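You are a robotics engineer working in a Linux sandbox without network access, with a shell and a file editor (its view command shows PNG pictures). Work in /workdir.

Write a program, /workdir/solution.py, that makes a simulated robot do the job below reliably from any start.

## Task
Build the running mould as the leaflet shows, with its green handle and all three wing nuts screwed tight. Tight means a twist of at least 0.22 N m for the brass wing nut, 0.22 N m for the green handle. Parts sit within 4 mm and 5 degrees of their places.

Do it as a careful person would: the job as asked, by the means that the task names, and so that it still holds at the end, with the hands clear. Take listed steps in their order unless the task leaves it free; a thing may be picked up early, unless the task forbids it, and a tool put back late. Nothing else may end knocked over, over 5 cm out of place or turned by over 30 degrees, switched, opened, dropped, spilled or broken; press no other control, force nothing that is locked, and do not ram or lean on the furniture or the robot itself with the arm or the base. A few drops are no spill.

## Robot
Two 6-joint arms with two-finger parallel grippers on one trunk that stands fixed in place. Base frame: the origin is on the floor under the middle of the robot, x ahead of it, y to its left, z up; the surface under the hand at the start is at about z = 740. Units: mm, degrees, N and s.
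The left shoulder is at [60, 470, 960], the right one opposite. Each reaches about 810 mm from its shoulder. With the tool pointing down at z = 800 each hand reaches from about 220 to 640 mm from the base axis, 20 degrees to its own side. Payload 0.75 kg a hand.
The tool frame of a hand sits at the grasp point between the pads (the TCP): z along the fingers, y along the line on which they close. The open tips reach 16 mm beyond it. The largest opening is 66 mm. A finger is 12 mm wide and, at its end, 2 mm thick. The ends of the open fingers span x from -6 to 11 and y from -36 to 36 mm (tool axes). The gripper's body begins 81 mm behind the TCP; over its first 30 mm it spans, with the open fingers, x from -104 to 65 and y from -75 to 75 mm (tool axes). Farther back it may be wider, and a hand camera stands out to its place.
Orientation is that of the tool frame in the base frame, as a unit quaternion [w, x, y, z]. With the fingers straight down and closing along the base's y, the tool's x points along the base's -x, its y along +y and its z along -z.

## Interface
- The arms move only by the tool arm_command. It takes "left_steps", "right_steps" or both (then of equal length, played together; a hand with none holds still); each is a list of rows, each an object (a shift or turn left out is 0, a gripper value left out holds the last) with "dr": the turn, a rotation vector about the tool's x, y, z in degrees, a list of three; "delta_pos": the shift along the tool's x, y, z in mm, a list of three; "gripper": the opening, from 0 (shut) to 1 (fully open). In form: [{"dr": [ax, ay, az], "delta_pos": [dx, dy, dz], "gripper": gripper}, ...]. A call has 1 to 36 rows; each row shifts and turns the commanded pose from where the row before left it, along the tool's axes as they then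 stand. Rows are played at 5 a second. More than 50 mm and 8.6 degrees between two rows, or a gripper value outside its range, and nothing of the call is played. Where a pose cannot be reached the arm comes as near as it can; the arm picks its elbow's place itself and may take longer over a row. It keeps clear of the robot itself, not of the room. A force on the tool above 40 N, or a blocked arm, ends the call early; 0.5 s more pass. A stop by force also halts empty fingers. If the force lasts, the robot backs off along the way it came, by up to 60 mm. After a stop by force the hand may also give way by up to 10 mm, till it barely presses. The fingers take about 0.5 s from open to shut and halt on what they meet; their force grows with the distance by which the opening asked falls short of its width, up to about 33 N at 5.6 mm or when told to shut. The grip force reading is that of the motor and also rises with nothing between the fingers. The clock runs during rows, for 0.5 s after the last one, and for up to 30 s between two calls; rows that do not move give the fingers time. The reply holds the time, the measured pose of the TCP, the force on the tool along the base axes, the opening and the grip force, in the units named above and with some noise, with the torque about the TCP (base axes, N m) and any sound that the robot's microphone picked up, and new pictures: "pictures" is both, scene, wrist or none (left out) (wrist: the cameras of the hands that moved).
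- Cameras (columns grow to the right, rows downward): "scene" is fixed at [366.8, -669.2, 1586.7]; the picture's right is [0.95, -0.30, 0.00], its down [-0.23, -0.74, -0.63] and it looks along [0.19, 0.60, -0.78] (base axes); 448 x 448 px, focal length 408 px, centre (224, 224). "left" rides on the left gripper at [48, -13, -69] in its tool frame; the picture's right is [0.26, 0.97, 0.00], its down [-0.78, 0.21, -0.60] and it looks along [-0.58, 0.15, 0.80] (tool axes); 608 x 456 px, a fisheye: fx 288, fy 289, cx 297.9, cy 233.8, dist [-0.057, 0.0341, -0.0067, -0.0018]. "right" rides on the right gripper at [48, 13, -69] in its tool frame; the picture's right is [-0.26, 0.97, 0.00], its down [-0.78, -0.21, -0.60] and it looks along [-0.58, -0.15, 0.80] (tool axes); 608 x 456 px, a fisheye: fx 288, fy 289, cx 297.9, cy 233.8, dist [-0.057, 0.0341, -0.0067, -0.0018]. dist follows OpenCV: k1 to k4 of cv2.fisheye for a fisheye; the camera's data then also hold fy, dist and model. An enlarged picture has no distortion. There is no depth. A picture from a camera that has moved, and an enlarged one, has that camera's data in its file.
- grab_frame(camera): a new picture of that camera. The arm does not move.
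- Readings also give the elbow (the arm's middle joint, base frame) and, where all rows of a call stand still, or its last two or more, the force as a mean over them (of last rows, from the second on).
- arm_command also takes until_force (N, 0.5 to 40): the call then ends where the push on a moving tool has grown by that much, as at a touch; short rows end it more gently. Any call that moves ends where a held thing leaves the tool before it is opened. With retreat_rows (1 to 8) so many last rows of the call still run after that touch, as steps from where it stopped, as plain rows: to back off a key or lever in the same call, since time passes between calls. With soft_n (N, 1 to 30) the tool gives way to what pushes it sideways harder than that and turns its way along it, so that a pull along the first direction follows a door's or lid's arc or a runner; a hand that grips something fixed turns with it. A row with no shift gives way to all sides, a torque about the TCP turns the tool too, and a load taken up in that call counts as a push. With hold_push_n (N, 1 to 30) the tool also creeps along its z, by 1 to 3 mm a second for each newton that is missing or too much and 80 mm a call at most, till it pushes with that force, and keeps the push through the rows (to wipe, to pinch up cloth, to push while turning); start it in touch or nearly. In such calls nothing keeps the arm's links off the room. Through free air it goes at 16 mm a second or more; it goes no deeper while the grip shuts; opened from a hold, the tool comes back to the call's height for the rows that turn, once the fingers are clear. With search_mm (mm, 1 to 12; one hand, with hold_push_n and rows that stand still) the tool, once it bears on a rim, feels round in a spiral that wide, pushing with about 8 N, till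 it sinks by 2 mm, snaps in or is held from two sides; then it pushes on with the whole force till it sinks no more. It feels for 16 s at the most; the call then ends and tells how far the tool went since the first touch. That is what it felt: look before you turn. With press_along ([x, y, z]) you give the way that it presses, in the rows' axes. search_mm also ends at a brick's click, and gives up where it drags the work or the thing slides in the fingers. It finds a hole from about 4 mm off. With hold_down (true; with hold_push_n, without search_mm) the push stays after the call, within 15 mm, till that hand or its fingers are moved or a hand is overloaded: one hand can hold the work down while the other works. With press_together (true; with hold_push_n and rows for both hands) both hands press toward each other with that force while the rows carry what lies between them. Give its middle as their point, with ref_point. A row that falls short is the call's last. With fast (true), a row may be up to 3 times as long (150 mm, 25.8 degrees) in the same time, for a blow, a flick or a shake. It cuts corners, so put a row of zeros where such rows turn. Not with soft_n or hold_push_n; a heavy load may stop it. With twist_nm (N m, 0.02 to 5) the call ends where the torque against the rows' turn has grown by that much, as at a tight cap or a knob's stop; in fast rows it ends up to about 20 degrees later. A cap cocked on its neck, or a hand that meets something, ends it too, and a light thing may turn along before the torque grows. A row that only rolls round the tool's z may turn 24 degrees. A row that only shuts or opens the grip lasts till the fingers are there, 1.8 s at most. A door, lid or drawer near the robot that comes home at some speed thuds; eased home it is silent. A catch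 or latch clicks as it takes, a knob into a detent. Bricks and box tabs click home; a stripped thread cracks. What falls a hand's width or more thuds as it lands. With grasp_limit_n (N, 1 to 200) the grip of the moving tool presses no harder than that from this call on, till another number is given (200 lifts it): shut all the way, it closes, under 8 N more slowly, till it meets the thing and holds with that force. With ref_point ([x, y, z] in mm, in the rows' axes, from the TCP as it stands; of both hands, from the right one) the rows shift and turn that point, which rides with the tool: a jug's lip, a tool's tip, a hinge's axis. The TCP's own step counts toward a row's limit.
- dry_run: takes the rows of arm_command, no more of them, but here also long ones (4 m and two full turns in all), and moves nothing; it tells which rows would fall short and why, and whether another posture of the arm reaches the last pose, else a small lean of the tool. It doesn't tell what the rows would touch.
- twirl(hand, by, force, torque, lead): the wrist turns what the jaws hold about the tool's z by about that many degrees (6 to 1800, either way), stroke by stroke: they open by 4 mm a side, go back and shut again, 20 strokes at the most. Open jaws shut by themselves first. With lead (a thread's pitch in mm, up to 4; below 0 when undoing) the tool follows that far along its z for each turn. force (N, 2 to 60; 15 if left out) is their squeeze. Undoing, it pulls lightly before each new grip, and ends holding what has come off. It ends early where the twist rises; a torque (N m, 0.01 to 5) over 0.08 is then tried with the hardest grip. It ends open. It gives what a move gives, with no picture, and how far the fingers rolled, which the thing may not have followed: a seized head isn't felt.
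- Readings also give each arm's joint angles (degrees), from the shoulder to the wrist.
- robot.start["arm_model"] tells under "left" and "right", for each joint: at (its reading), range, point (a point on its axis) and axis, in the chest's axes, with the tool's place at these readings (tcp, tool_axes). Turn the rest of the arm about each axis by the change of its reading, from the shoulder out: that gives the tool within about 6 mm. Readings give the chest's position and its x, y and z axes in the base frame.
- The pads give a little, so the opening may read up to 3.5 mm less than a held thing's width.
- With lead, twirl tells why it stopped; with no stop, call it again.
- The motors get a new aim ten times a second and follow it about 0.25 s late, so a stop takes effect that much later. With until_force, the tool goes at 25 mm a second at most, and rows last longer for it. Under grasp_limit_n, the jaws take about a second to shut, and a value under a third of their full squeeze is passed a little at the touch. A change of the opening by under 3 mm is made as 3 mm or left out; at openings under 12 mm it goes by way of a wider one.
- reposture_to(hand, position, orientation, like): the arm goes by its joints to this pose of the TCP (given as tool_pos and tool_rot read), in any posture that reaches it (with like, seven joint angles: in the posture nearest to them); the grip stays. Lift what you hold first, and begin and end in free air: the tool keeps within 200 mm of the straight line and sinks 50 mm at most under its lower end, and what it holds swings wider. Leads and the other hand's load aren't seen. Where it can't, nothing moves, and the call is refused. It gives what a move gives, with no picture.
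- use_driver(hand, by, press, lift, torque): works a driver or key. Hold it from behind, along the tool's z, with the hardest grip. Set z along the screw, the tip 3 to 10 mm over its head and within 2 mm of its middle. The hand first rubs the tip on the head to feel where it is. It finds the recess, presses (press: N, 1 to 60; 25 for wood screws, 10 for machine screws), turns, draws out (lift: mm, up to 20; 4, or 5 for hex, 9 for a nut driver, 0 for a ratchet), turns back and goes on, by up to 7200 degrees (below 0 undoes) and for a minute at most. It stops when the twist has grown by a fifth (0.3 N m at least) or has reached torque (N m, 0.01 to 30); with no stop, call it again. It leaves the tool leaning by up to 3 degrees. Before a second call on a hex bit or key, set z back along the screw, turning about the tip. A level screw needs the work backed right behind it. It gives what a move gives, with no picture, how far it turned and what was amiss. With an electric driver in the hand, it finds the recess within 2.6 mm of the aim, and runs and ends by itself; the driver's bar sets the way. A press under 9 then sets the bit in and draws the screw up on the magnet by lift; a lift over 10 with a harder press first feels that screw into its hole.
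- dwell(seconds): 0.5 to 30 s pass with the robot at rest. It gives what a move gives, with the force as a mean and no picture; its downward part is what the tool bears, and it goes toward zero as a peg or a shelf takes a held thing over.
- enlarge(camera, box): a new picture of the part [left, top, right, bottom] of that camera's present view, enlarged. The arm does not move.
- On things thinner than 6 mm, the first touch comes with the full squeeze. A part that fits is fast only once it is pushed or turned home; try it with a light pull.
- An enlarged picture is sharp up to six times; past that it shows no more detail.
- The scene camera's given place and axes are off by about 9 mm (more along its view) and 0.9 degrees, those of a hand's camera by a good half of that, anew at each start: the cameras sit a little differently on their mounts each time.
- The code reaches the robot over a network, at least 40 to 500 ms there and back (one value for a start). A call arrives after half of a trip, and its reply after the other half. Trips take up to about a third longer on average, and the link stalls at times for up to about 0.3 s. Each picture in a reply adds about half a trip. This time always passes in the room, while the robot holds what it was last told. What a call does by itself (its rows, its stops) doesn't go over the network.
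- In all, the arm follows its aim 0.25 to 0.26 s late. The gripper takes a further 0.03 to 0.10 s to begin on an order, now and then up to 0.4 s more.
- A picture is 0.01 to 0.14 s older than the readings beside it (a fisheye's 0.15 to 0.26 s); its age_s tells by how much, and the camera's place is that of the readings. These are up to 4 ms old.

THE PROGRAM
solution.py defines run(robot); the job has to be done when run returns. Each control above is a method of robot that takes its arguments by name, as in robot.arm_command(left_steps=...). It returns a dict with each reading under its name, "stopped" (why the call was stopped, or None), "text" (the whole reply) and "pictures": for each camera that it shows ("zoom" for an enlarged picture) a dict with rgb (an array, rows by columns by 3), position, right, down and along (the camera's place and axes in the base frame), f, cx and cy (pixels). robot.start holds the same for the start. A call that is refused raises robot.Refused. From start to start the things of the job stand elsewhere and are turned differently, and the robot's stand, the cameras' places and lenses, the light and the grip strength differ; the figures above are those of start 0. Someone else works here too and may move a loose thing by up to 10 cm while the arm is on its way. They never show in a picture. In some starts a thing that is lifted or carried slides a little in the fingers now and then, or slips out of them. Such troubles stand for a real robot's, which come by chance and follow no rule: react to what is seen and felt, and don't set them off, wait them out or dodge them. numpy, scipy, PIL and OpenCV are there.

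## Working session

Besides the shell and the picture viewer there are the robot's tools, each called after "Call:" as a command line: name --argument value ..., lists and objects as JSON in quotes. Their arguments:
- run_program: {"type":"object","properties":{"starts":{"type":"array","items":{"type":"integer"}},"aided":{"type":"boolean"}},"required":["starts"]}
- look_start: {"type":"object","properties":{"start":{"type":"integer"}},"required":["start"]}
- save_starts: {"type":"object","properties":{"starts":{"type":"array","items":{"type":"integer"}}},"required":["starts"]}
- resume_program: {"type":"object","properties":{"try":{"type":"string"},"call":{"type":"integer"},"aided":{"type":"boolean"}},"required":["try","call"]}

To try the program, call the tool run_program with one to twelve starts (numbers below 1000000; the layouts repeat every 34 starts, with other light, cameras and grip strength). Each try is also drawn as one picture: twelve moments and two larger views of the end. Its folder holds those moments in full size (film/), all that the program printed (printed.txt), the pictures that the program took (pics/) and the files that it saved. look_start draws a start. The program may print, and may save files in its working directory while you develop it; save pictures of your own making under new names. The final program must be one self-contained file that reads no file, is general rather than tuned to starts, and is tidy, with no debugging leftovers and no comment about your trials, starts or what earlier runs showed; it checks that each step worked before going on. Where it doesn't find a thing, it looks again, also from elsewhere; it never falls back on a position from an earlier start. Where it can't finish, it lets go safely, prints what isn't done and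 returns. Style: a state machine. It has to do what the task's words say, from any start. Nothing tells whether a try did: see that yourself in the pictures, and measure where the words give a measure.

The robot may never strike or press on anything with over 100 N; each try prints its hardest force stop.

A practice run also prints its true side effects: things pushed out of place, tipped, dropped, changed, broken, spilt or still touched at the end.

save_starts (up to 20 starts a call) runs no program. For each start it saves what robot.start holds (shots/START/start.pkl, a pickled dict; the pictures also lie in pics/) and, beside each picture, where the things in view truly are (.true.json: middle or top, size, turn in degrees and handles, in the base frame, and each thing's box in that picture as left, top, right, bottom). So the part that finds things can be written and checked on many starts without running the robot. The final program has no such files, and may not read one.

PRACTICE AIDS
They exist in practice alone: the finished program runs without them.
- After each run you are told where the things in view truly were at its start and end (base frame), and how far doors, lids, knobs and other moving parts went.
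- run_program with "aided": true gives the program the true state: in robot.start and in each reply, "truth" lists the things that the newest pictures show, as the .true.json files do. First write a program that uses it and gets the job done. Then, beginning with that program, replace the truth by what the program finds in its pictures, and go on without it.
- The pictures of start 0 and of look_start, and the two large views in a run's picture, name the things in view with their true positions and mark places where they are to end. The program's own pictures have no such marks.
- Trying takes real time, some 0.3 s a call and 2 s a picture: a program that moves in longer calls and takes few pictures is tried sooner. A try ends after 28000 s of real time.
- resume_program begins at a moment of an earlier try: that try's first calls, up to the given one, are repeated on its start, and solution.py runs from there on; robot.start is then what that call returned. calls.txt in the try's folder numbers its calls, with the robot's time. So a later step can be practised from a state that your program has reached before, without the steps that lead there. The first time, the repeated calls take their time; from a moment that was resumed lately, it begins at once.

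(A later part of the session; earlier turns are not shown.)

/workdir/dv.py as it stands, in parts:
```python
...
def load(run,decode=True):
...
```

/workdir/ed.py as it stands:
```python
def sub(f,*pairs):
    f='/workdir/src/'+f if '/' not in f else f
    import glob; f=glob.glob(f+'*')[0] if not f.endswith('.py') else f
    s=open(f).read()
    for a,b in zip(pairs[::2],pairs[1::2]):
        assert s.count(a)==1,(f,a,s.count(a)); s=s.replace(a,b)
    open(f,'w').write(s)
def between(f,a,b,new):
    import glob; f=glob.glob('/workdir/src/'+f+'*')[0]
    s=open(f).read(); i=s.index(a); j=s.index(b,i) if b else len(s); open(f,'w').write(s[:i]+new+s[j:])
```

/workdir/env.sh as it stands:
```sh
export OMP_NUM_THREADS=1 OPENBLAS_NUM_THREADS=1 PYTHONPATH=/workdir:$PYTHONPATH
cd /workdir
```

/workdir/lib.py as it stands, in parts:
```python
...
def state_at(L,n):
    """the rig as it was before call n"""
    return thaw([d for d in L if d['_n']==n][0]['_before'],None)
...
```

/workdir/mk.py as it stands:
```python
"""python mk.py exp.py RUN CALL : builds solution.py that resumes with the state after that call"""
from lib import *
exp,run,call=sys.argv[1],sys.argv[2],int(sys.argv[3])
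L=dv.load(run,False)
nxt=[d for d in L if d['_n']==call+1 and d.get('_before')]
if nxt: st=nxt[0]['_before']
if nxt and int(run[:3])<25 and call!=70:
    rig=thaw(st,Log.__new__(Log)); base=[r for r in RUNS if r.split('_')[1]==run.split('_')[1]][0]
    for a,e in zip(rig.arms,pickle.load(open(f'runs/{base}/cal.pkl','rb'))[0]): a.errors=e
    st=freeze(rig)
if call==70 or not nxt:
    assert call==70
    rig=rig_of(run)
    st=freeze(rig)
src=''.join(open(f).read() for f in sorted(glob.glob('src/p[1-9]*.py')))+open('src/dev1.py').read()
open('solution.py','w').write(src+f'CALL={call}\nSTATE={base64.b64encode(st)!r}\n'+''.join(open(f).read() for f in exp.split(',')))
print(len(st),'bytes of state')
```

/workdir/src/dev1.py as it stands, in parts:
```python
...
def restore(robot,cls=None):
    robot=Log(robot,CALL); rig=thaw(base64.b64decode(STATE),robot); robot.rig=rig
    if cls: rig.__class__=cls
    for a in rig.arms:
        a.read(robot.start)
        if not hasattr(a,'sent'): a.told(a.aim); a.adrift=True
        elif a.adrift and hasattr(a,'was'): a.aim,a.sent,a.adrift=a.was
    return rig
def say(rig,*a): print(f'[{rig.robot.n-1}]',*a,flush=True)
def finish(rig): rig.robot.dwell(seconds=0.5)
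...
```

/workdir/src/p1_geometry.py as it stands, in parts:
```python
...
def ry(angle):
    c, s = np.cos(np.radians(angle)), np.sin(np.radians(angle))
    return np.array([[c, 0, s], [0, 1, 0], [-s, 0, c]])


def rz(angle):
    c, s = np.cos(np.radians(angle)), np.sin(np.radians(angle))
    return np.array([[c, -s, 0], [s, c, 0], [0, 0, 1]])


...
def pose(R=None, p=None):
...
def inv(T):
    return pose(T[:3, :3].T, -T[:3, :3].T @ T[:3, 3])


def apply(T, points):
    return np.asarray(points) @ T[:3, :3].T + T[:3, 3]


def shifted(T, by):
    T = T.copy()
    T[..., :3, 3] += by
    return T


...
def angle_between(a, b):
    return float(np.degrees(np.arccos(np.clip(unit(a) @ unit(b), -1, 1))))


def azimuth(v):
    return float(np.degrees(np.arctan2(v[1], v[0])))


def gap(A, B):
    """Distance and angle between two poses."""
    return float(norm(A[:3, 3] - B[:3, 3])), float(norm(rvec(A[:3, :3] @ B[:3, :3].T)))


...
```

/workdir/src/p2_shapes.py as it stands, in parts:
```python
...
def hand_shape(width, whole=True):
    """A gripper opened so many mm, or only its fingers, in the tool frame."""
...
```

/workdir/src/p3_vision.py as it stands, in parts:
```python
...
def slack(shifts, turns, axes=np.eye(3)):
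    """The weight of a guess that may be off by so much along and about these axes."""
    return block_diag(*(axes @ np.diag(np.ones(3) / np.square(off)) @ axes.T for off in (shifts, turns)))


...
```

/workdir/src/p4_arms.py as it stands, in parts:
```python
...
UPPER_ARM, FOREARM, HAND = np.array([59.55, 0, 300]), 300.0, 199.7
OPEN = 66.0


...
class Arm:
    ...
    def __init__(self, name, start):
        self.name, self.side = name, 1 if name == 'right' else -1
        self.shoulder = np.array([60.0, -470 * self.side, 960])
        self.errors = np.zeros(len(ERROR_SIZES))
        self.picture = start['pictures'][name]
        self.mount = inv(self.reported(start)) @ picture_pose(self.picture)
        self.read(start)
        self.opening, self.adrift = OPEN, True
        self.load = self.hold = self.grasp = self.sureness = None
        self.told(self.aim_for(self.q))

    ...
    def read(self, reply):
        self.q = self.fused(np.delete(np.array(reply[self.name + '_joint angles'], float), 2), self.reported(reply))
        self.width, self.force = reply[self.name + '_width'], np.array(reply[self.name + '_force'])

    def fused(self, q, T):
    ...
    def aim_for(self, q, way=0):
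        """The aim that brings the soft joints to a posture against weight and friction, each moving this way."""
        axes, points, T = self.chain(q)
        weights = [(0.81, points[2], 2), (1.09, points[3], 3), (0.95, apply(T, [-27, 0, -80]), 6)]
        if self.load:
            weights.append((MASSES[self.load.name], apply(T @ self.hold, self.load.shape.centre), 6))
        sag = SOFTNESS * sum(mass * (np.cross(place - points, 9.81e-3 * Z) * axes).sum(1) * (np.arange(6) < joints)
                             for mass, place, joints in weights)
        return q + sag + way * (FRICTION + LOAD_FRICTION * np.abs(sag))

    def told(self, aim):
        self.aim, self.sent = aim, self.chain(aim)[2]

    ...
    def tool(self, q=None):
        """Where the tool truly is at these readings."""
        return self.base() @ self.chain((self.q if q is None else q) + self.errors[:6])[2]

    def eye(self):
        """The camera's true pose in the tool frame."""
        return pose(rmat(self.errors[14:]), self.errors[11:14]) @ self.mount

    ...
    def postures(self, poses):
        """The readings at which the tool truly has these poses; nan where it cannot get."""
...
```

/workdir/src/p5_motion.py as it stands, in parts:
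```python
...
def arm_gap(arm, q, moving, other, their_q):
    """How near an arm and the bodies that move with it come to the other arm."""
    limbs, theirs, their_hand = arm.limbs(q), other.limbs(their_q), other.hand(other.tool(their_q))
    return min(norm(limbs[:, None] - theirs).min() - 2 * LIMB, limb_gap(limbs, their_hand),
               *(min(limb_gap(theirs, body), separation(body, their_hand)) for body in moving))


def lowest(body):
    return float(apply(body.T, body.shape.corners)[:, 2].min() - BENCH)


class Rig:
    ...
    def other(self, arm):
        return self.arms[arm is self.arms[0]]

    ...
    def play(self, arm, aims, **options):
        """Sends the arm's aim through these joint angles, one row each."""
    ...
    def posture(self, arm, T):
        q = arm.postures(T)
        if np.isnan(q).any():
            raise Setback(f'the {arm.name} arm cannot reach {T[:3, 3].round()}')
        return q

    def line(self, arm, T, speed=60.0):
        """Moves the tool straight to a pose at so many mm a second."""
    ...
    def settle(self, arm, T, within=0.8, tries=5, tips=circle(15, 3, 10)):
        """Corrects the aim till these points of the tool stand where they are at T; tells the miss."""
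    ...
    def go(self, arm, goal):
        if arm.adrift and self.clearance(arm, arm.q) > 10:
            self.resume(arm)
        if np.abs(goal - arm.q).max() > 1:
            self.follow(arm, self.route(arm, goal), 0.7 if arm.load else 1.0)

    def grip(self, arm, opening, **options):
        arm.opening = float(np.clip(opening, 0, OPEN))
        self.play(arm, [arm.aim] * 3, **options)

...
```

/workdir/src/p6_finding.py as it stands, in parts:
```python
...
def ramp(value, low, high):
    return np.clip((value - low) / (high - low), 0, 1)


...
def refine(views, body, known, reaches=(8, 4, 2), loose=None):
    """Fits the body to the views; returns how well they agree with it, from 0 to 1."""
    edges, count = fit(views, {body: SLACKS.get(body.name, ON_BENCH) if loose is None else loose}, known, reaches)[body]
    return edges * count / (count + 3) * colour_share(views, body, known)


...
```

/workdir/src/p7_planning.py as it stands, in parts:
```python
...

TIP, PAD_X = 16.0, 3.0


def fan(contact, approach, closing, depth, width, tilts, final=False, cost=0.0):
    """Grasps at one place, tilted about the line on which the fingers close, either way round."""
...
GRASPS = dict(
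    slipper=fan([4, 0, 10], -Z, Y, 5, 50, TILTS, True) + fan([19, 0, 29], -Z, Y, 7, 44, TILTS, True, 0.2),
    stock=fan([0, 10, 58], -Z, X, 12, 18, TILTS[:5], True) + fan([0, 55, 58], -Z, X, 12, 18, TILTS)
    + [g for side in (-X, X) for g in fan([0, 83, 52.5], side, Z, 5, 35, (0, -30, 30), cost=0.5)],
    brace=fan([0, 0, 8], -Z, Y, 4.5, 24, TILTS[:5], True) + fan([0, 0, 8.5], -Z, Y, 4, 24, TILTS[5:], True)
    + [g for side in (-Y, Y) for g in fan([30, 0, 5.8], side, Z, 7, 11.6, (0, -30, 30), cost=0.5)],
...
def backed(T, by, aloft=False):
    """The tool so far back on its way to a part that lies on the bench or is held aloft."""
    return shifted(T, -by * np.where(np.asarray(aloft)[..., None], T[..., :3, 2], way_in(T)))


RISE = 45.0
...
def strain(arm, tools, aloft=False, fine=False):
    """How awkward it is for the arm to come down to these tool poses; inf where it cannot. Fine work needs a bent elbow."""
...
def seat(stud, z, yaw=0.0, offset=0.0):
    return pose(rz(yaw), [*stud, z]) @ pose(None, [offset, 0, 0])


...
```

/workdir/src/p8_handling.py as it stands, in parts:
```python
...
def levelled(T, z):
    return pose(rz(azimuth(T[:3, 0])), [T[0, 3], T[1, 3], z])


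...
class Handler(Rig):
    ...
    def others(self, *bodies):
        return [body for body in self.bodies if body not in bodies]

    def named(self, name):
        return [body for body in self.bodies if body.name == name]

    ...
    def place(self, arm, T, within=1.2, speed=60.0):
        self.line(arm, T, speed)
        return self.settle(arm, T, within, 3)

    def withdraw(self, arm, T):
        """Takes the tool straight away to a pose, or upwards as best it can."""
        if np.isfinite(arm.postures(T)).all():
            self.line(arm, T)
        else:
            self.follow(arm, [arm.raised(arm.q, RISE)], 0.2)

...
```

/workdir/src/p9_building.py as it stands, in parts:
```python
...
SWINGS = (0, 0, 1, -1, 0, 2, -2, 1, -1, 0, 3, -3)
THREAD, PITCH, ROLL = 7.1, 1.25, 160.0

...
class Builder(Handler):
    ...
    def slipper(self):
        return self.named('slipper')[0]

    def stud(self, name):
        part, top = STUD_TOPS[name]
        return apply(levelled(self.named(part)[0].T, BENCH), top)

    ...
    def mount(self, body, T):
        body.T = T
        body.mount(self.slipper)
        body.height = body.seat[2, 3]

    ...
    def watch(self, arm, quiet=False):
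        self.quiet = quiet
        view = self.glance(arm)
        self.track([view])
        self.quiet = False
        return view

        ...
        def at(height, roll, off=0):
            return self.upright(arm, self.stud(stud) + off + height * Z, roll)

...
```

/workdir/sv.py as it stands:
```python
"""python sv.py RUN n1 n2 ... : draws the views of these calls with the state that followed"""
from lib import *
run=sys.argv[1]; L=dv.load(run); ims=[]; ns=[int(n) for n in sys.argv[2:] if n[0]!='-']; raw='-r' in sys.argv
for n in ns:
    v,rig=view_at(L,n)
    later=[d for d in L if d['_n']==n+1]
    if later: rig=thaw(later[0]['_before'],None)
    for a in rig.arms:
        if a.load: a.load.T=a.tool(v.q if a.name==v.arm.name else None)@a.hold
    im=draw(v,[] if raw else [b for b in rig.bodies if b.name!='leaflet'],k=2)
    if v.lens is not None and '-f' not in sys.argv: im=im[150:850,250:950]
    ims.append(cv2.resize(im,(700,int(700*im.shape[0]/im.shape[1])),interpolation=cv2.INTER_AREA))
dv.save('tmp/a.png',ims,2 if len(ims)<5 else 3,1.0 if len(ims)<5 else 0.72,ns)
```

View /workdir/tmp/a.png

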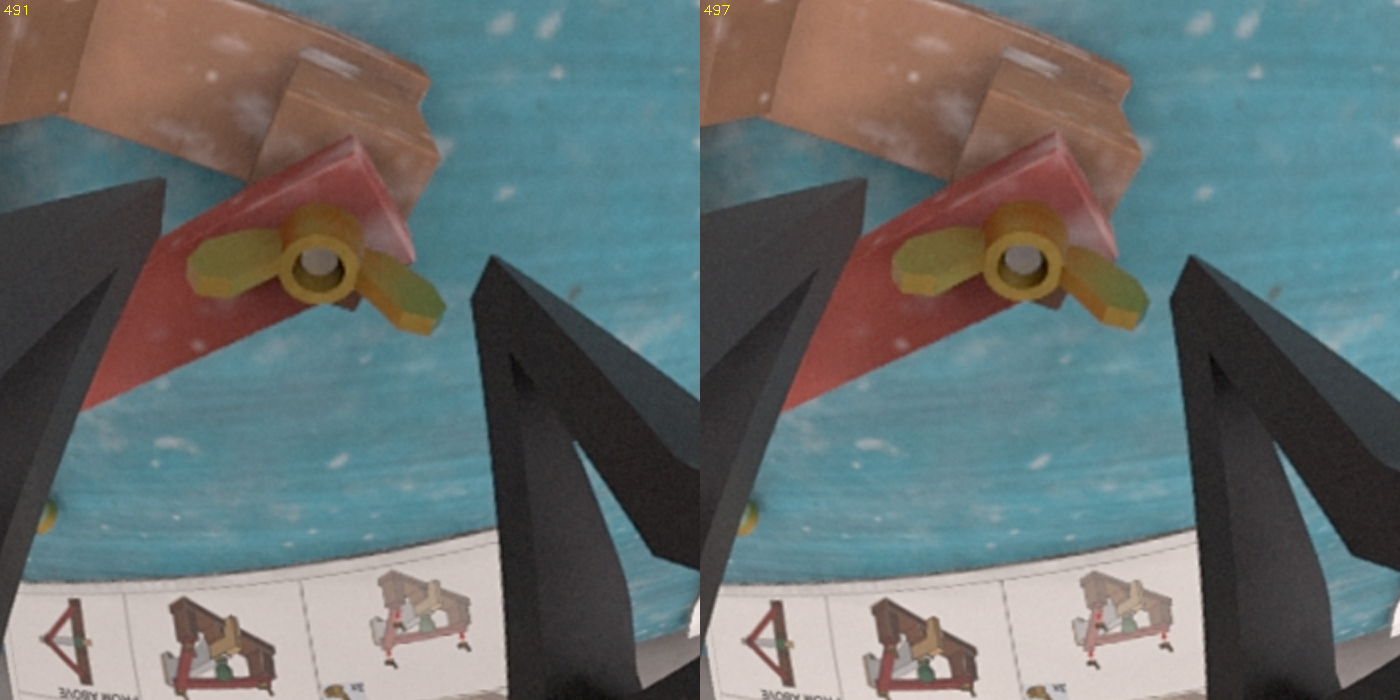

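View /workdir/runs/032_start0/film.png

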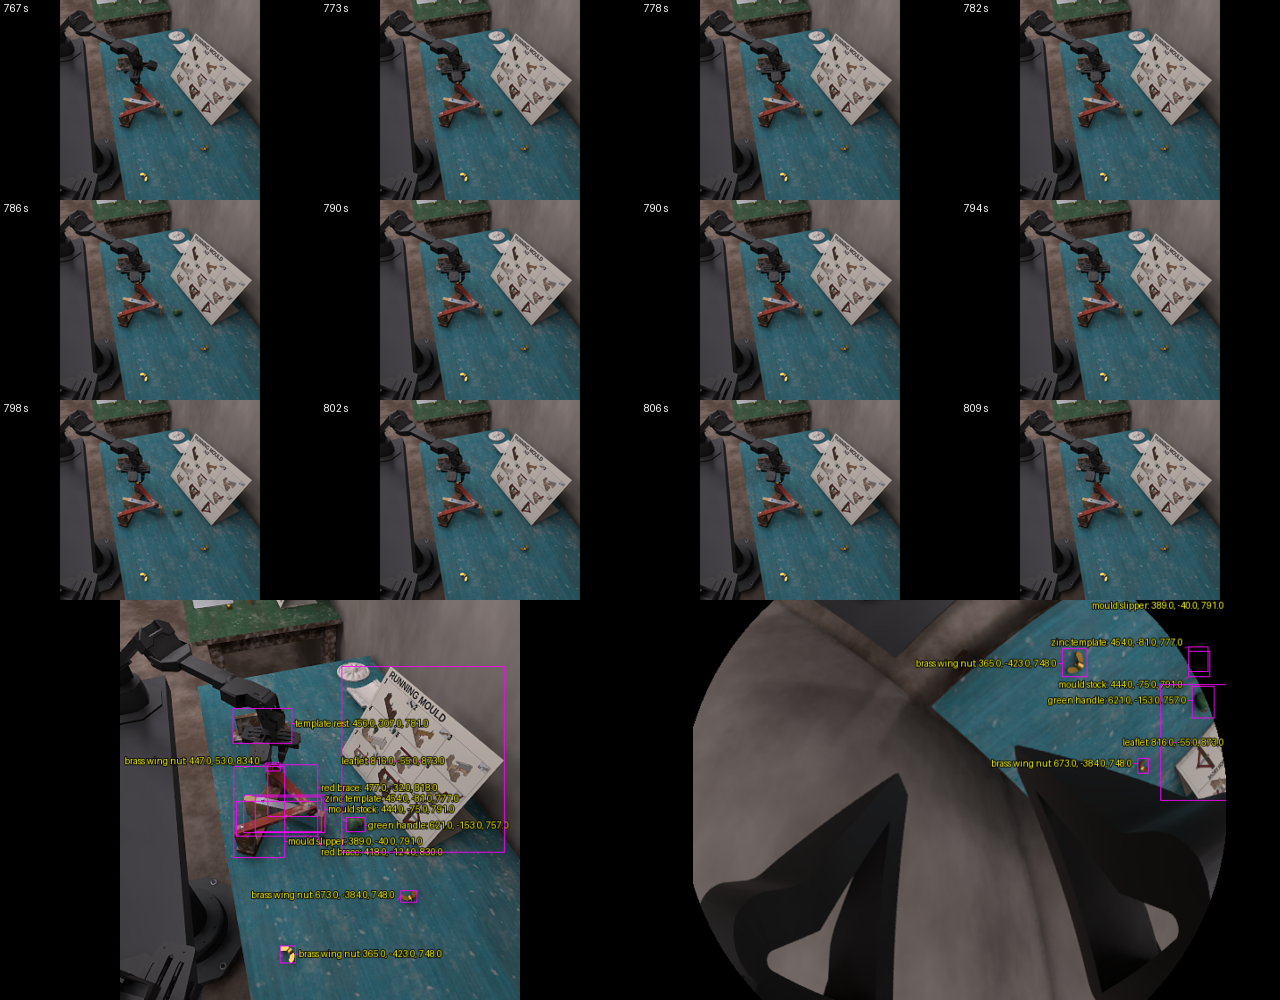

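```bash
. /workdir/env.sh; python - <<'E'
from ed import *
sub('p4',"""        self.opening, self.adrift = OPEN, True
""","""        self.opening, self.adrift, self.push = OPEN, True, 0.0
""","""        weights = [(0.81, points[2], 2), (1.09, points[3], 3), (0.95, apply(T, [-27, 0, -80]), 6)]
""","""        weights = [(0.81, points[2], 2), (1.09, points[3], 3), (0.95, apply(T, [-27, 0, -80]), 6),
                   (-self.push / 9.81, apply(T, TIP * Z), 6)]
""","""OPEN = 66.0
""","""OPEN, TIP, PAD_X = 66.0, 16.0, 3.0
""","""        self.width, self.force = reply[self.name + '_width'], np.array(reply[self.name + '_force'])
""","""        self.width, self.twist = reply[self.name + '_width'], -reply[self.name + '_wrist_torque'][2]
""")
sub('p7',"""TIP, PAD_X = 16.0, 3.0


""","")
open('src/p9_building.py','a').write('''

    def props(self, arm):
        """Poses in which the arm's shut fingertips bear on the mould, with their strain."""
        points = [apply(self.slipper.T, [x, -8, 17.6]) for x in (-64, 64)]
        points += [apply(brace.T, [x, 0, 11.6]) for brace in self.named('brace') if brace.base for x in (-45, 0, 45)]
        tools = []
        for bearing, tilt, roll in itertools.product(range(0, 360, 20), (15, 30, 42, 54), range(0, 360, 30)):
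            T = pose(rz(bearing) @ ry(180 - tilt) @ rz(roll)) @ pose(None, [-PAD_X, 0, -TIP])
            tools += [shifted(T, point - apply(T, hand_shape(0).corners)[:, 2].min() * Z) for point in points]
        tools = np.array(tools)
        return tools, strain(arm, tools, True)

    def prop(self, worker, postures):
        """The best pose in which the other hand holds the mould while the worker takes these postures."""
        arm = self.other(worker)
        tools, cost = self.props(arm)
        best = np.inf, None
        for index in np.argsort(cost)[:min(250, np.isfinite(cost).sum())]:
            if cost[index] > best[0]:
                break
            total = cost[index]
            for T in (shifted(tools[index], 12 * Z), backed(shifted(tools[index], 12 * Z), RISE, True)):
                q, hand = arm.postures(T), arm.hand(T, 0)
                room = np.nan if np.isnan(q).any() else min(self.room(arm, q, [hand]), lowest(hand))
                apart = min(arm_gap(arm, q, [hand], worker, p) for p in postures) if room > 6 else 0
                total += ramp(room, 11, 6) + 2 * ramp(apart, 40, 15) if apart > 15 else np.inf
                if total > best[0]:
                    break
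            best = min(best, (total, tools[index]), key=lambda b: b[0])
        return best

    def hold_down(self, arm, T):
        above = shifted(T, 12 * Z)
        self.grip(arm, 0)
        self.go(arm, self.posture(arm, backed(above, RISE, True)))
        self.place(arm, above, 2.5)
        self.line(arm, shifted(T, -Z), 20)
        goal = arm.q
        aims = []
        for arm.push in np.linspace(0, HOLD, 6):
            aims.append(arm.aim_for(goal, np.sign(self.posture(arm, shifted(T, -9 * Z)) - goal)))
        self.play(arm, aims + aims[-1:])

    def release(self, arm):
        arm.push = 0.0
        self.line(arm, shifted(arm.tool(), 12 * Z), 20)
        self.withdraw(arm, backed(arm.tool(), RISE, True))
''')
sub('p9',"THREAD, PITCH, ROLL = 7.1, 1.25, 160.0","THREAD, PITCH, ROLL, HOLD = 7.1, 1.25, 160.0, 12.0")
sub('dev1',"""    for a in rig.arms:
        a.read(robot.start)
""","""    for a in rig.arms:
        a.read(robot.start); a.push=getattr(a,'push',0.0)
""")
E
cat > tmp/t1.py <<'E'
from lib import *
L=dv.load('030_start0',False); rig=state_at(L,501); rig.__class__=Builder
for a in rig.arms: a.push=0.0
w=rig.arms[0]; print(w.q)
for off in (90,-90):
    t=time.time(); P=[w.q+np.eye(6)[5]*w.side*(off+d) for d in (0,45,90)]
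    c,T=rig.prop(w,P); print(off,c,T is not None and (apply(inv(rig.slipper.T),T[:3,3]),angle_between(T[:3,2],-Z),rig.arms[1].postures(T)),time.time()-t)
E
timeout 200 python tmp/t1.py
```

```text
[ 45.15  52.93  45.78   4.13  81.86 -51.61]
90 0.019488531792168105 (array([ 33.61, 107.23, 111.74]), 15.000000000000018, array([ 37.87,  34.7 ,  80.63,   6.59,  52.7 , 124.11])) 0.40703773498535156
-90 1.295688476723428 (array([ 88.63,  35.39, 111.71]), 15.000000000000018, array([ 47.04,  22.38, 102.19,  -3.53,  42.37, 129.16])) 1.4188117980957031
```

```bash
. /workdir/env.sh; cat > src/x6.py <<'E'
def run(robot):
    rig=restore(robot,Builder); arm,hol=rig.arms; n=[b for b in rig.named('nut') if b.base][0]; stud='low'
    def rep(tag):
        r=rig.robot.last; v=rig.watch(arm,True); b=n.at(n.T); sc=refine([v],b,rig.others(n),loose=slack([0.5,0.5,1],[0.5,0.5,15]))
        if sc>0.5: n.T=b.T
        say(rig,tag,'q6',round(arm.q[5],1),'lag',round(arm.aim[5]-arm.q[5],2),'at',arm.tool()[:3,3].round(1),'Mz',r['left_wrist_torque'][2],'w',arm.width,r['stopped'] or '',r['text'].split('\n')[-1][:60] if 'chest' not in r['text'].split('\n')[-1] else '','mould',round(azimuth(rig.slipper.T[:3,0]),2),'nut',f'{sc:.2f}',round(azimuth(n.seat[:3,0]),1),round(n.seat[2,3],2))
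    arm.told(arm.q.copy())
    rig.mount(n,n.T@pose(rz(-70)))
    g=min([n.T@g.T for g in GRASPS['nut'][:2]],key=lambda G:gap(G,arm.tool())[1]); n.T=pose(levelled(n.T,0)[:3,:3]@rz(azimuth(arm.tool()[:3,1])-azimuth(g[:3,1])),n.T[:3,3])
    rig.grip(arm,56); rep('open')
    rig.roll(arm,-90); rep('back')
    def grasp(off):
        T=pose(levelled(n.T,0)[:3,:3]@rz(off),[*rig.stud(stud)[:2],n.T[2,3]]); return min([T@g.T for g in GRASPS['nut'][:2]],key=lambda G:gap(G,arm.tool())[1])
    c,T=rig.prop(arm,[arm.q+np.eye(6)[5]*arm.side*d for d in (0,45,90)]); say(rig,c)
    rig.hold_down(hol,T); say(rig,'held',hol.tool()[:3,3]-T[:3,3],rig.robot.last['right_force']); rep('held')
    rig.settle(arm,grasp(90),0.8,4); rig.grip(arm,22); rep('closed')
    rig.roll(arm,25,45); rep('pre')
    for i in range(24):
        rig.roll(arm,3); rig.play(arm,[arm.aim]*3); rep('step')
        if abs(arm.twist)>1.6: break
    finish(rig)
E
python mk.py src/x6.py 030_start0 500
```

```text
5189 bytes of state
```

Call:
resume_program --try "030_start0" --call 500 --aided true

```text
start 0: the program ran to its end; ended at 905 s after 120 calls; force stops 0; side effects: horse brace1 is still touched; picture: runs/033_start0/film.png
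truly, at the start (base frame, mm): mould slipper middle [542.0, 8.0, 791.0], turned -57.0 degrees; mould stock middle [481.0, 213.0, 791.0], turned -78.0 degrees; zinc template middle [455.0, 308.0, 789.0], turned -93.0 degrees; red brace middle [476.0, -281.0, 746.0], turned 84.0 degrees; red brace middle [578.0, -306.0, 746.0], turned 95.0 degrees; green handle middle [621.0, -153.0, 757.0], turned 7.0 degrees; brass wing nut middle [362.0, 53.0, 748.0], turned -103.0 degrees; brass wing nut middle [365.0, -423.0, 748.0], turned -66.0 degrees; brass wing nut middle [673.0, -384.0, 748.0], turned -175.0 degrees; template rest middle [456.0, 308.0, 781.0], turned -93.0 degrees
truly, at the end (base frame, mm): mould slipper middle [395.0, -41.0, 791.0], turned -122.0 degrees; mould stock middle [450.0, -76.0, 791.0], turned -122.0 degrees; zinc template middle [460.0, -82.0, 777.0], turned -122.0 degrees; red brace middle [484.0, -32.0, 818.0], turned -70.0 degrees; red brace middle [425.0, -126.0, 830.0], turned 7.0 degrees; green handle middle [621.0, -153.0, 757.0], turned 7.0 degrees; brass wing nut middle [452.0, 52.0, 834.0], turned -4.0 degrees; brass wing nut middle [365.0, -423.0, 748.0], turned -66.0 degrees; brass wing nut middle [673.0, -384.0, 748.0], turned -175.0 degrees; template rest middle [456.0, 307.0, 781.0], turned -94.0 degrees; leaflet middle [816.0, -55.0, 873.0], turned -79.0 degrees

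[527] step q6 11.7 lag -1.28 at [459.3  53.1 857.2] Mz 0.06 w 21.5   mould -121.41 nut 0.65 117.4 83.58
[531] step q6 8.9 lag -1.4 at [458.4  53.9 858.2] Mz 0.1 w 21.5   mould -121.49 nut 0.66 117.4 83.41
[535] step q6 5.7 lag -1.26 at [459.1  52.4 858.5] Mz 0.07 w 21.5   mould -121.46 nut 0.68 117.4 83.48
[539] step q6 2.6 lag -1.19 at [458.3  53.2 859.3] Mz 0.07 w 21.5   mould -121.41 nut 0.69 117.5 83.56
[543] step q6 -0.2 lag -1.32 at [459.7  52.3 859.7] Mz 0.05 w 21.5   mould -121.45 nut 0.69 117.3 83.57
[547] step q6 -3.3 lag -1.21 at [459.7  52.3 859.9] Mz 0.06 w 21.5   mould -121.43 nut 0.65 117.5 83.55
[551] step q6 -6.3 lag -1.26 at [459.7  52.3 860.2] Mz 0.08 w 21.5   mould -121.47 nut 0.68 117.5 83.65
[555] step q6 -9.1 lag -1.44 at [459.5  52.4 860.5] Mz 0.03 w 21.5   mould -121.41 nut 0.66 117.5 83.48
[559] step q6 -12.2 lag -1.35 at [459.8  52.2 860.7] Mz 0.07 w 21.5   mould -121.44 nut 0.68 117.5 83.47
[563] step q6 -15.2 lag -1.3 at [459.4  52.4 860.7] Mz 0.09 w 21.5   mould -121.4 nut 0.68 117.3 83.52
[567] step q6 -18.2 lag -1.36 at [459.3  52.4 860.7] Mz 0.1 w 21.5   mould -121.4 nut 0.70 117.4 83.5
[571] step q6 -21.3 lag -1.28 at [459.7  52.3 861. ] Mz 0.09 w 21.5   mould -121.42 nut 0.72 117.5 83.52
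[575] step q6 -24.2 lag -1.38 at [458.8  53.8 861.8] Mz 0.06 w 21.5   mould -121.45 nut 0.74 117.4 83.6
[579] step q6 -27.3 lag -1.28 at [459.4  53.2 864.2] Mz 0.07 w 21.5   mould -121.47 nut 0.73 117.3 83.6
[583] step q6 -30.4 lag -1.15 at [460.2  52.5 863.1] Mz 0.03 w 21.5   mould -121.55 nut 0.69 117.4 83.66
[587] step q6 -33.1 lag -1.39 at [460.2  52.1 862.2] Mz 0.08 w 21.5   mould -121.53 nut 0.72 117.5 83.58
[591] step q6 -36.5 lag -1.07 at [459.7  52.8 862.8] Mz 0.08 w 21.5   mould -121.55 nut 0.72 117.4 83.62
[595] step q6 -39.2 lag -1.36 at [460.3  52.6 862.8] Mz 0.07 w 21.5   mould -121.53 nut 0.78 117.5 83.63
[599] step q6 -42.3 lag -1.28 at [460.1  51.6 863.6] Mz 0.08 w 21.5   mould -121.56 nut 0.76 117.4 83.64
[603] step q6 -45.1 lag -1.41 at [459.9  52.8 863.6] Mz 0.07 w 21.5   mould -121.57 nut 0.78 117.5 83.67
[607] step q6 -48.3 lag -1.26 at [460.4  51.9 863.6] Mz 0.06 w 21.5   mould -121.63 nut 0.76 117.5 83.53
[611] step q6 -51.2 lag -1.31 at [459.6  53.2 863.8] Mz 0.06 w 21.5   mould -121.64 nut 0.77 117.8 83.61
[615] step q6 -54.2 lag -1.38 at [459.5  52.3 863.9] Mz 0.09 w 21.5   mould -121.71 nut 0.74 117.6 83.67
[619] step q6 -57.3 lag -1.27 at [460.2  52.3 864. ] Mz 0.1 w 21.5   mould -121.73 nut 0.75 117.8 83.58
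```

```bash
. /workdir/env.sh; head -12 runs/033_start0/printed.txt | cut -c1-200; python sv.py 033_start0 503 506 $(python - <<'E'
import dv
L=dv.load('033_start0',False)
g=[d['_n'] for d in L if d['_name']=='grab_frame']
print(*g[2:5],g[-1])
E
) -r
```

```text
[503] open q6 -50.9 lag -0.75 at [455.5  56.1 846.2] Mz -0.08 w 55.5   mould -121.6 nut 0.78 117.4 83.67
[506] back q6 39.0 lag -0.63 at [455.7  55.6 847.4] Mz -0.08 w 55.5   mould -121.43 nut 0.66 117.3 83.71
[506] 1.2014137232109423
[511] held [-1.23  0.9  -0.32] [0.9, 2.3, 4.4]
[513] held q6 39.1 lag -0.72 at [455.7  55.7 847.3] Mz -0.09 w 55.5   mould -121.3 nut 0.67 117.1 83.64
[520] closed q6 39.2 lag -0.77 at [457.6  53.5 855.9] Mz 0.05 w 21.5   mould -121.28 nut 0.67 117.0 83.46
[523] pre q6 14.8 lag -1.37 at [458.4  53.4 856.6] Mz 0.07 w 21.5   mould -121.42 nut 0.67 117.4 83.42
[527] step q6 11.7 lag -1.28 at [459.3  53.1 857.2] Mz 0.06 w 21.5   mould -121.41 nut 0.65 117.4 83.58
[531] step q6 8.9 lag -1.4 at [458.4  53.9 858.2] Mz 0.1 w 21.5   mould -121.49 nut 0.66 117.4 83.41
[535] step q6 5.7 lag -1.26 at [459.1  52.4 858.5] Mz 0.07 w 21.5   mould -121.46 nut 0.68 117.4 83.48
[539] step q6 2.6 lag -1.19 at [458.3  53.2 859.3] Mz 0.07 w 21.5   mould -121.41 nut 0.69 117.5 83.56
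[543] step q6 -0.2 lag -1.32 at [459.7  52.3 859.7] Mz 0.05 w 21.5   mould -121.45 nut 0.69 117.3 83.57
```

View /workdir/tmp/a.png

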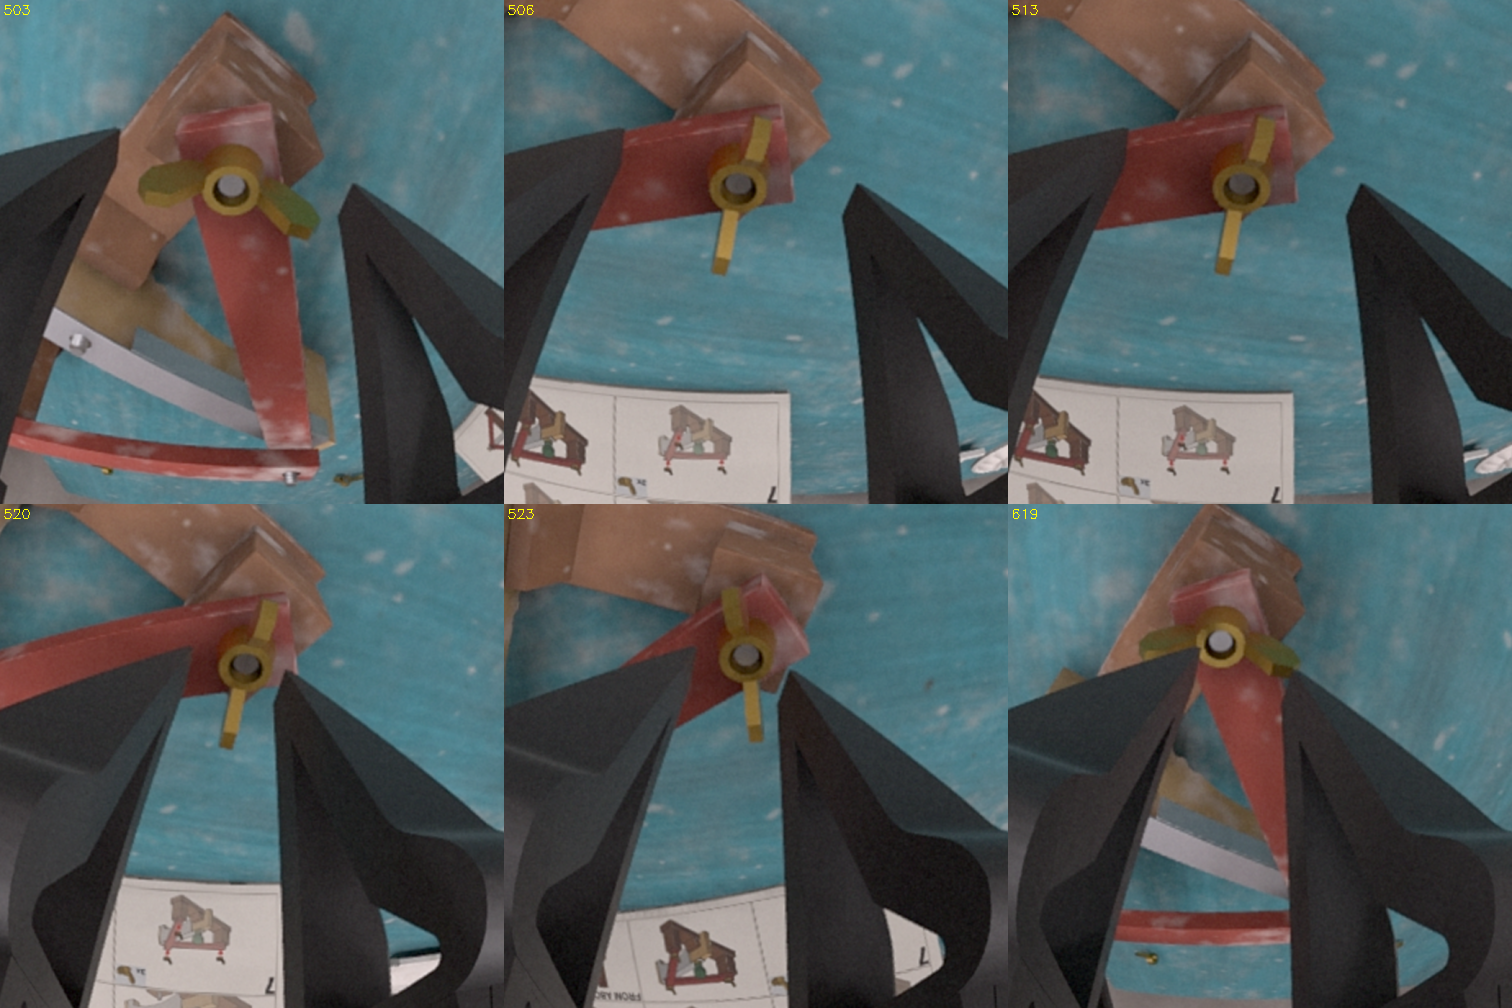

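```bash
. /workdir/env.sh; sed -i 's/    arm.told(arm.q.copy())/    arm.told(arm.aim_for(arm.q))/; s/range(24)/range(20)/' src/x6.py; python mk.py src/x6.py 030_start0 500
```

```text
5189 bytes of state
```

Call:
resume_program --try "030_start0" --call 500 --aided true

```text
start 0: the program ran to its end; ended at 881 s after 100 calls; force stops 0; side effects: horse brace1 is still touched; horse nut0 is still touched; picture: runs/034_start0/film.png
truly, at the start (base frame, mm): mould slipper middle [542.0, 8.0, 791.0], turned -57.0 degrees; mould stock middle [481.0, 213.0, 791.0], turned -78.0 degrees; zinc template middle [455.0, 308.0, 789.0], turned -93.0 degrees; red brace middle [476.0, -281.0, 746.0], turned 84.0 degrees; red brace middle [578.0, -306.0, 746.0], turned 95.0 degrees; green handle middle [621.0, -153.0, 757.0], turned 7.0 degrees; brass wing nut middle [362.0, 53.0, 748.0], turned -103.0 degrees; brass wing nut middle [365.0, -423.0, 748.0], turned -66.0 degrees; brass wing nut middle [673.0, -384.0, 748.0], turned -175.0 degrees; template rest middle [456.0, 308.0, 781.0], turned -93.0 degrees
truly, at the end (base frame, mm): mould slipper middle [396.0, -40.0, 791.0], turned -123.0 degrees; mould stock middle [450.0, -76.0, 791.0], turned -123.0 degrees; zinc template middle [460.0, -82.0, 777.0], turned -122.0 degrees; red brace middle [485.0, -33.0, 818.0], turned -71.0 degrees; red brace middle [424.0, -126.0, 830.0], turned 5.0 degrees; green handle middle [621.0, -153.0, 757.0], turned 7.0 degrees; brass wing nut middle [456.0, 52.0, 834.0], turned -33.0 degrees; brass wing nut middle [365.0, -423.0, 748.0], turned -66.0 degrees; brass wing nut middle [673.0, -384.0, 748.0], turned -175.0 degrees; template rest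 middle [456.0, 307.0, 781.0], turned -94.0 degrees; leaflet middle [816.0, -55.0, 873.0], turned -79.0 degrees
5   mould -121.39 nut 0.67 117.2 83.71
[506] 1.24187674832039
[511] held [-2.43  0.62 -0.17] [1.4, 1.7, 4.0]
[513] held q6 38.9 lag -0.53 at [455.6  55.9 845.4] Mz -0.06 w 55.5   mould -121.4 nut 0.69 117.2 83.76
[516] closed q6 39.2 lag -0.83 at [455.5  57.  846.5] Mz -0.04 w 21.5   mould -121.34 nut 0.66 117.1 83.58
[519] pre q6 14.6 lag -1.2 at [456.3  55.2 846.3] Mz 0.09 w 21.5   mould -121.53 nut 0.69 117.4 83.62
[523] step q6 11.7 lag -1.31 at [455.6  55.8 846.4] Mz 0.07 w 21.5   mould -121.57 nut 0.69 117.5 83.53
[527] step q6 8.6 lag -1.25 at [455.8  55.8 846.4] Mz 0.08 w 21.5   mould -121.57 nut 0.73 117.5 83.59
[531] step q6 5.6 lag -1.23 at [455.1  56.1 846.5] Mz 0.04 w 21.5   mould -121.53 nut 0.72 117.6 83.5
[535] step q6 2.7 lag -1.32 at [455.8  55.2 846.7] Mz 0.05 w 21.5   mould -121.57 nut 0.72 117.5 83.66
[539] step q6 -0.3 lag -1.34 at [456.1  55.6 845.9] Mz 0.06 w 21.5   mould -121.53 nut 0.72 117.5 83.57
[543] step q6 -3.4 lag -1.23 at [455.6  55.5 846.1] Mz 0.09 w 21.5   mould -121.53 nut 0.68 117.5 83.59
[547] step q6 -6.1 lag -1.54 at [453.5  55.1 847.2] Mz 0.12 w 21.7   mould -121.44 nut 0.64 117.6 83.53
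[551] step q6 -9.1 lag -1.51 at [454.5  54.1 847.3] Mz 0.11 w 21.7   mould -121.51 nut 0.65 117.4 83.48
[555] step q6 -12.0 lag -1.62 at [454.2  54.1 847.4] Mz 0.29 w 22.2   mould -121.51 nut 0.71 116.6 83.5
[559] step q6 -15.0 lag -1.63 at [453.5  53.5 848.4] Mz 0.26 w 22.0   mould -121.6 nut 0.64 115.0 83.49
[563] step q6 -18.1 lag -1.46 at [453.8  53.2 848.7] Mz 0.2 w 22.2   mould -121.81 nut 0.69 114.0 83.53
[567] step q6 -21.0 lag -1.65 at [453.8  53.3 848.7] Mz 0.32 w 22.2   mould -121.86 nut 0.69 111.5 83.57
[571] step q6 -24.1 lag -1.53 at [454.3  53.3 848.6] Mz 0.31 w 22.2   mould -122.16 nut 0.67 108.4 83.49
[575] step q6 -26.9 lag -1.68 at [454.3  53.5 848.6] Mz 0.34 w 22.4   mould -122.3 nut 0.70 105.9 83.48
[579] step q6 -30.2 lag -1.42 at [454.1  53.6 848.6] Mz 0.16 w 22.4   mould -122.4 nut 0.66 103.3 83.51
[583] step q6 -32.7 lag -1.89 at [454.1  53.6 848.7] Mz 0.42 w 22.6   mould -122.5 nut 0.68 101.0 83.61
[587] step q6 -35.8 lag -1.82 at [454.4  53.7 848.7] Mz 0.48 w 22.6   mould -122.71 nut 0.68 98.5 83.62
[591] step q6 -38.7 lag -1.94 at [454.7  53.6 848.8] Mz 0.56 w 22.8   mould -122.75 nut 0.68 95.7 83.72
[595] step q6 -41.5 lag -2.11 at [454.9  53.7 848.8] Mz 0.55 w 23.0   mould -122.98 nut 0.71 93.3 83.69
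[599] step q6 -44.6 lag -2.03 at [455.4  54.1 848.8] Mz 0.55 w 23.0   mould -123.26 nut 0.71 90.7 83.73
```

```bash
. /workdir/env.sh; python - <<'E'
s=open('src/x6.py').read()
i=s.index("    arm.told(arm.aim_for"); 
s=s[:i]+'''    for i in range(16):
        try: rig.roll(arm,7); rig.play(arm,[arm.aim]*3); rep('step')
        except Setback as e: print(e); break
    finish(rig)
'''
open('src/x7.py','w').write(s)
E
python mk.py src/x7.py 034_start0 599
```

```text
5106 bytes of state
```

Call:
resume_program --try "034_start0" --call 599 --aided true

```text
start 0: the program ran to its end; ended at 945 s after 65 calls; force stops 0; side effects: horse brace1 is still touched; horse nut0 is still touched; picture: runs/035_start0/film.png
truly, at the start (base frame, mm): mould slipper middle [542.0, 8.0, 791.0], turned -57.0 degrees; mould stock middle [481.0, 213.0, 791.0], turned -78.0 degrees; zinc template middle [455.0, 308.0, 789.0], turned -93.0 degrees; red brace middle [476.0, -281.0, 746.0], turned 84.0 degrees; red brace middle [578.0, -306.0, 746.0], turned 95.0 degrees; green handle middle [621.0, -153.0, 757.0], turned 7.0 degrees; brass wing nut middle [362.0, 53.0, 748.0], turned -103.0 degrees; brass wing nut middle [365.0, -423.0, 748.0], turned -66.0 degrees; brass wing nut middle [673.0, -384.0, 748.0], turned -175.0 degrees; template rest middle [456.0, 308.0, 781.0], turned -93.0 degrees
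truly, at the end (base frame, mm): mould slipper middle [397.0, -35.0, 791.0], turned -130.0 degrees; mould stock middle [446.0, -77.0, 791.0], turned -130.0 degrees; zinc template middle [456.0, -85.0, 777.0], turned -130.0 degrees; red brace middle [486.0, -40.0, 818.0], turned -78.0 degrees; red brace middle [416.0, -124.0, 830.0], turned -2.0 degrees; green handle middle [621.0, -153.0, 757.0], turned 7.0 degrees; brass wing nut middle [468.0, 49.0, 834.0], turned -70.0 degrees; brass wing nut middle [365.0, -423.0, 748.0], turned -66.0 degrees; brass wing nut middle [673.0, -384.0, 748.0], turned -175.0 degrees; template rest middle [456.0, 307.0, 781.0], turned -94.0 degrees; leaflet middle [816.0, -55.0, 873.0], turned -79.0 degrees
[603] step q6 -51.5 lag -2.13 at [456.6  54.  848.9] Mz 0.67 w 23.4   mould -123.99 nut 0.70 85.1 83.73
[607] step q6 -58.3 lag -2.32 at [457.3  54.5 849.1] Mz 0.73 w 23.4   mould -124.29 nut 0.72 78.9 83.63
[611] step q6 -65.4 lag -2.24 at [459.5  55.9 849.2] Mz 0.78 w 23.6   mould -126.83 nut 0.29 78.9 83.65
[615] step q6 -72.1 lag -2.56 at [460.6  56.4 849.1] Mz 0.8 w 23.8   mould -127.66 nut 0.31 79.2 83.58
[619] step q6 -79.1 lag -2.5 at [461.7  56.7 849.4] Mz 0.88 w 23.9   mould -128.65 nut 0.34 79.1 83.58
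[623] step q6 -86.5 lag -2.14 at [462.1  58.5 849.8] Mz 0.57 w 25.1   mould -129.24 nut 0.29 79.2 83.59
[627] step q6 -94.2 lag -1.44 at [460.5  59.2 848.7] Mz 0.13 w 21.7   mould -129.57 nut 0.26 79.3 83.59
[631] step q6 -101.3 lag -1.32 at [459.7  59.5 849. ] Mz 0.09 w 22.0   mould -129.61 nut 0.22 79.4 83.61
[635] step q6 -108.3 lag -1.33 at [459.2  59.5 849.3] Mz 0.09 w 22.0   mould -129.56 nut 0.19 79.5 83.53
[639] step q6 -115.4 lag -1.22 at [459.   59.7 849.3] Mz 0.1 w 22.2   mould -129.75 nut 0.15 79.4 83.64
[643] step q6 -122.2 lag -1.46 at [459.6  59.9 849.1] Mz 0.1 w 22.2   mould -129.81 nut 0.18 79.6 83.66
[647] step q6 -128.9 lag -1.73 at [459.9  60.5 849.1] Mz 0.08 w 22.2   mould -129.92 nut 0.18 79.7 83.63
[651] step q6 -136.4 lag -1.23 at [459.7  60.8 849.2] Mz 0.1 w 22.0   mould -130.06 nut 0.20 79.7 83.62
[655] step q6 -143.5 lag -1.1 at [460.9  60.8 849.1] Mz 0.09 w 22.2   mould -130.16 nut 0.19 79.5 83.63
[659] step q6 -150.1 lag -1.47 at [461.6  61.2 849.1] Mz 0.09 w 21.9   mould -130.32 nut 0.15 79.6 83.63
[663] step q6 -157.3 lag -1.35 at [461.2  61.2 849. ] Mz 0.1 w 22.0   mould -130.24 nut 0.19 79.3 83.56
```

```bash
. /workdir/env.sh; python sv.py 035_start0 603 611 619 623 627 647 -r; python - <<'E'
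import dv
L=dv.load('035_start0',False)
print({k for d in L for k in d})
print([ (d['_n'],d[k]) for d in L for k in d if 'sound' in k or 'hear' in k])
E
```

```text
{'left_force', 'left_tool_pos', 'right_width', 'left_wrist_torque', 'left_joint angles', 'right_tool_rot', '_n', 'left_width', 't', 'left_elbow', '_kw', 'right_grip_force', '_name', 'text', "left joints allow a turn about the tool's z of", 'taken', 'pictures', 'right_elbow', 'right_force', 'left_tool_rot', 'right_mean force', 'left_mean force', 'right_wrist_torque', 'chest axes', 'arm_model', 'right_tool_pos', '_before', 'left_grip_force', 'stopped', 'truth', 'chest position', 'right_joint angles'}
[]
```

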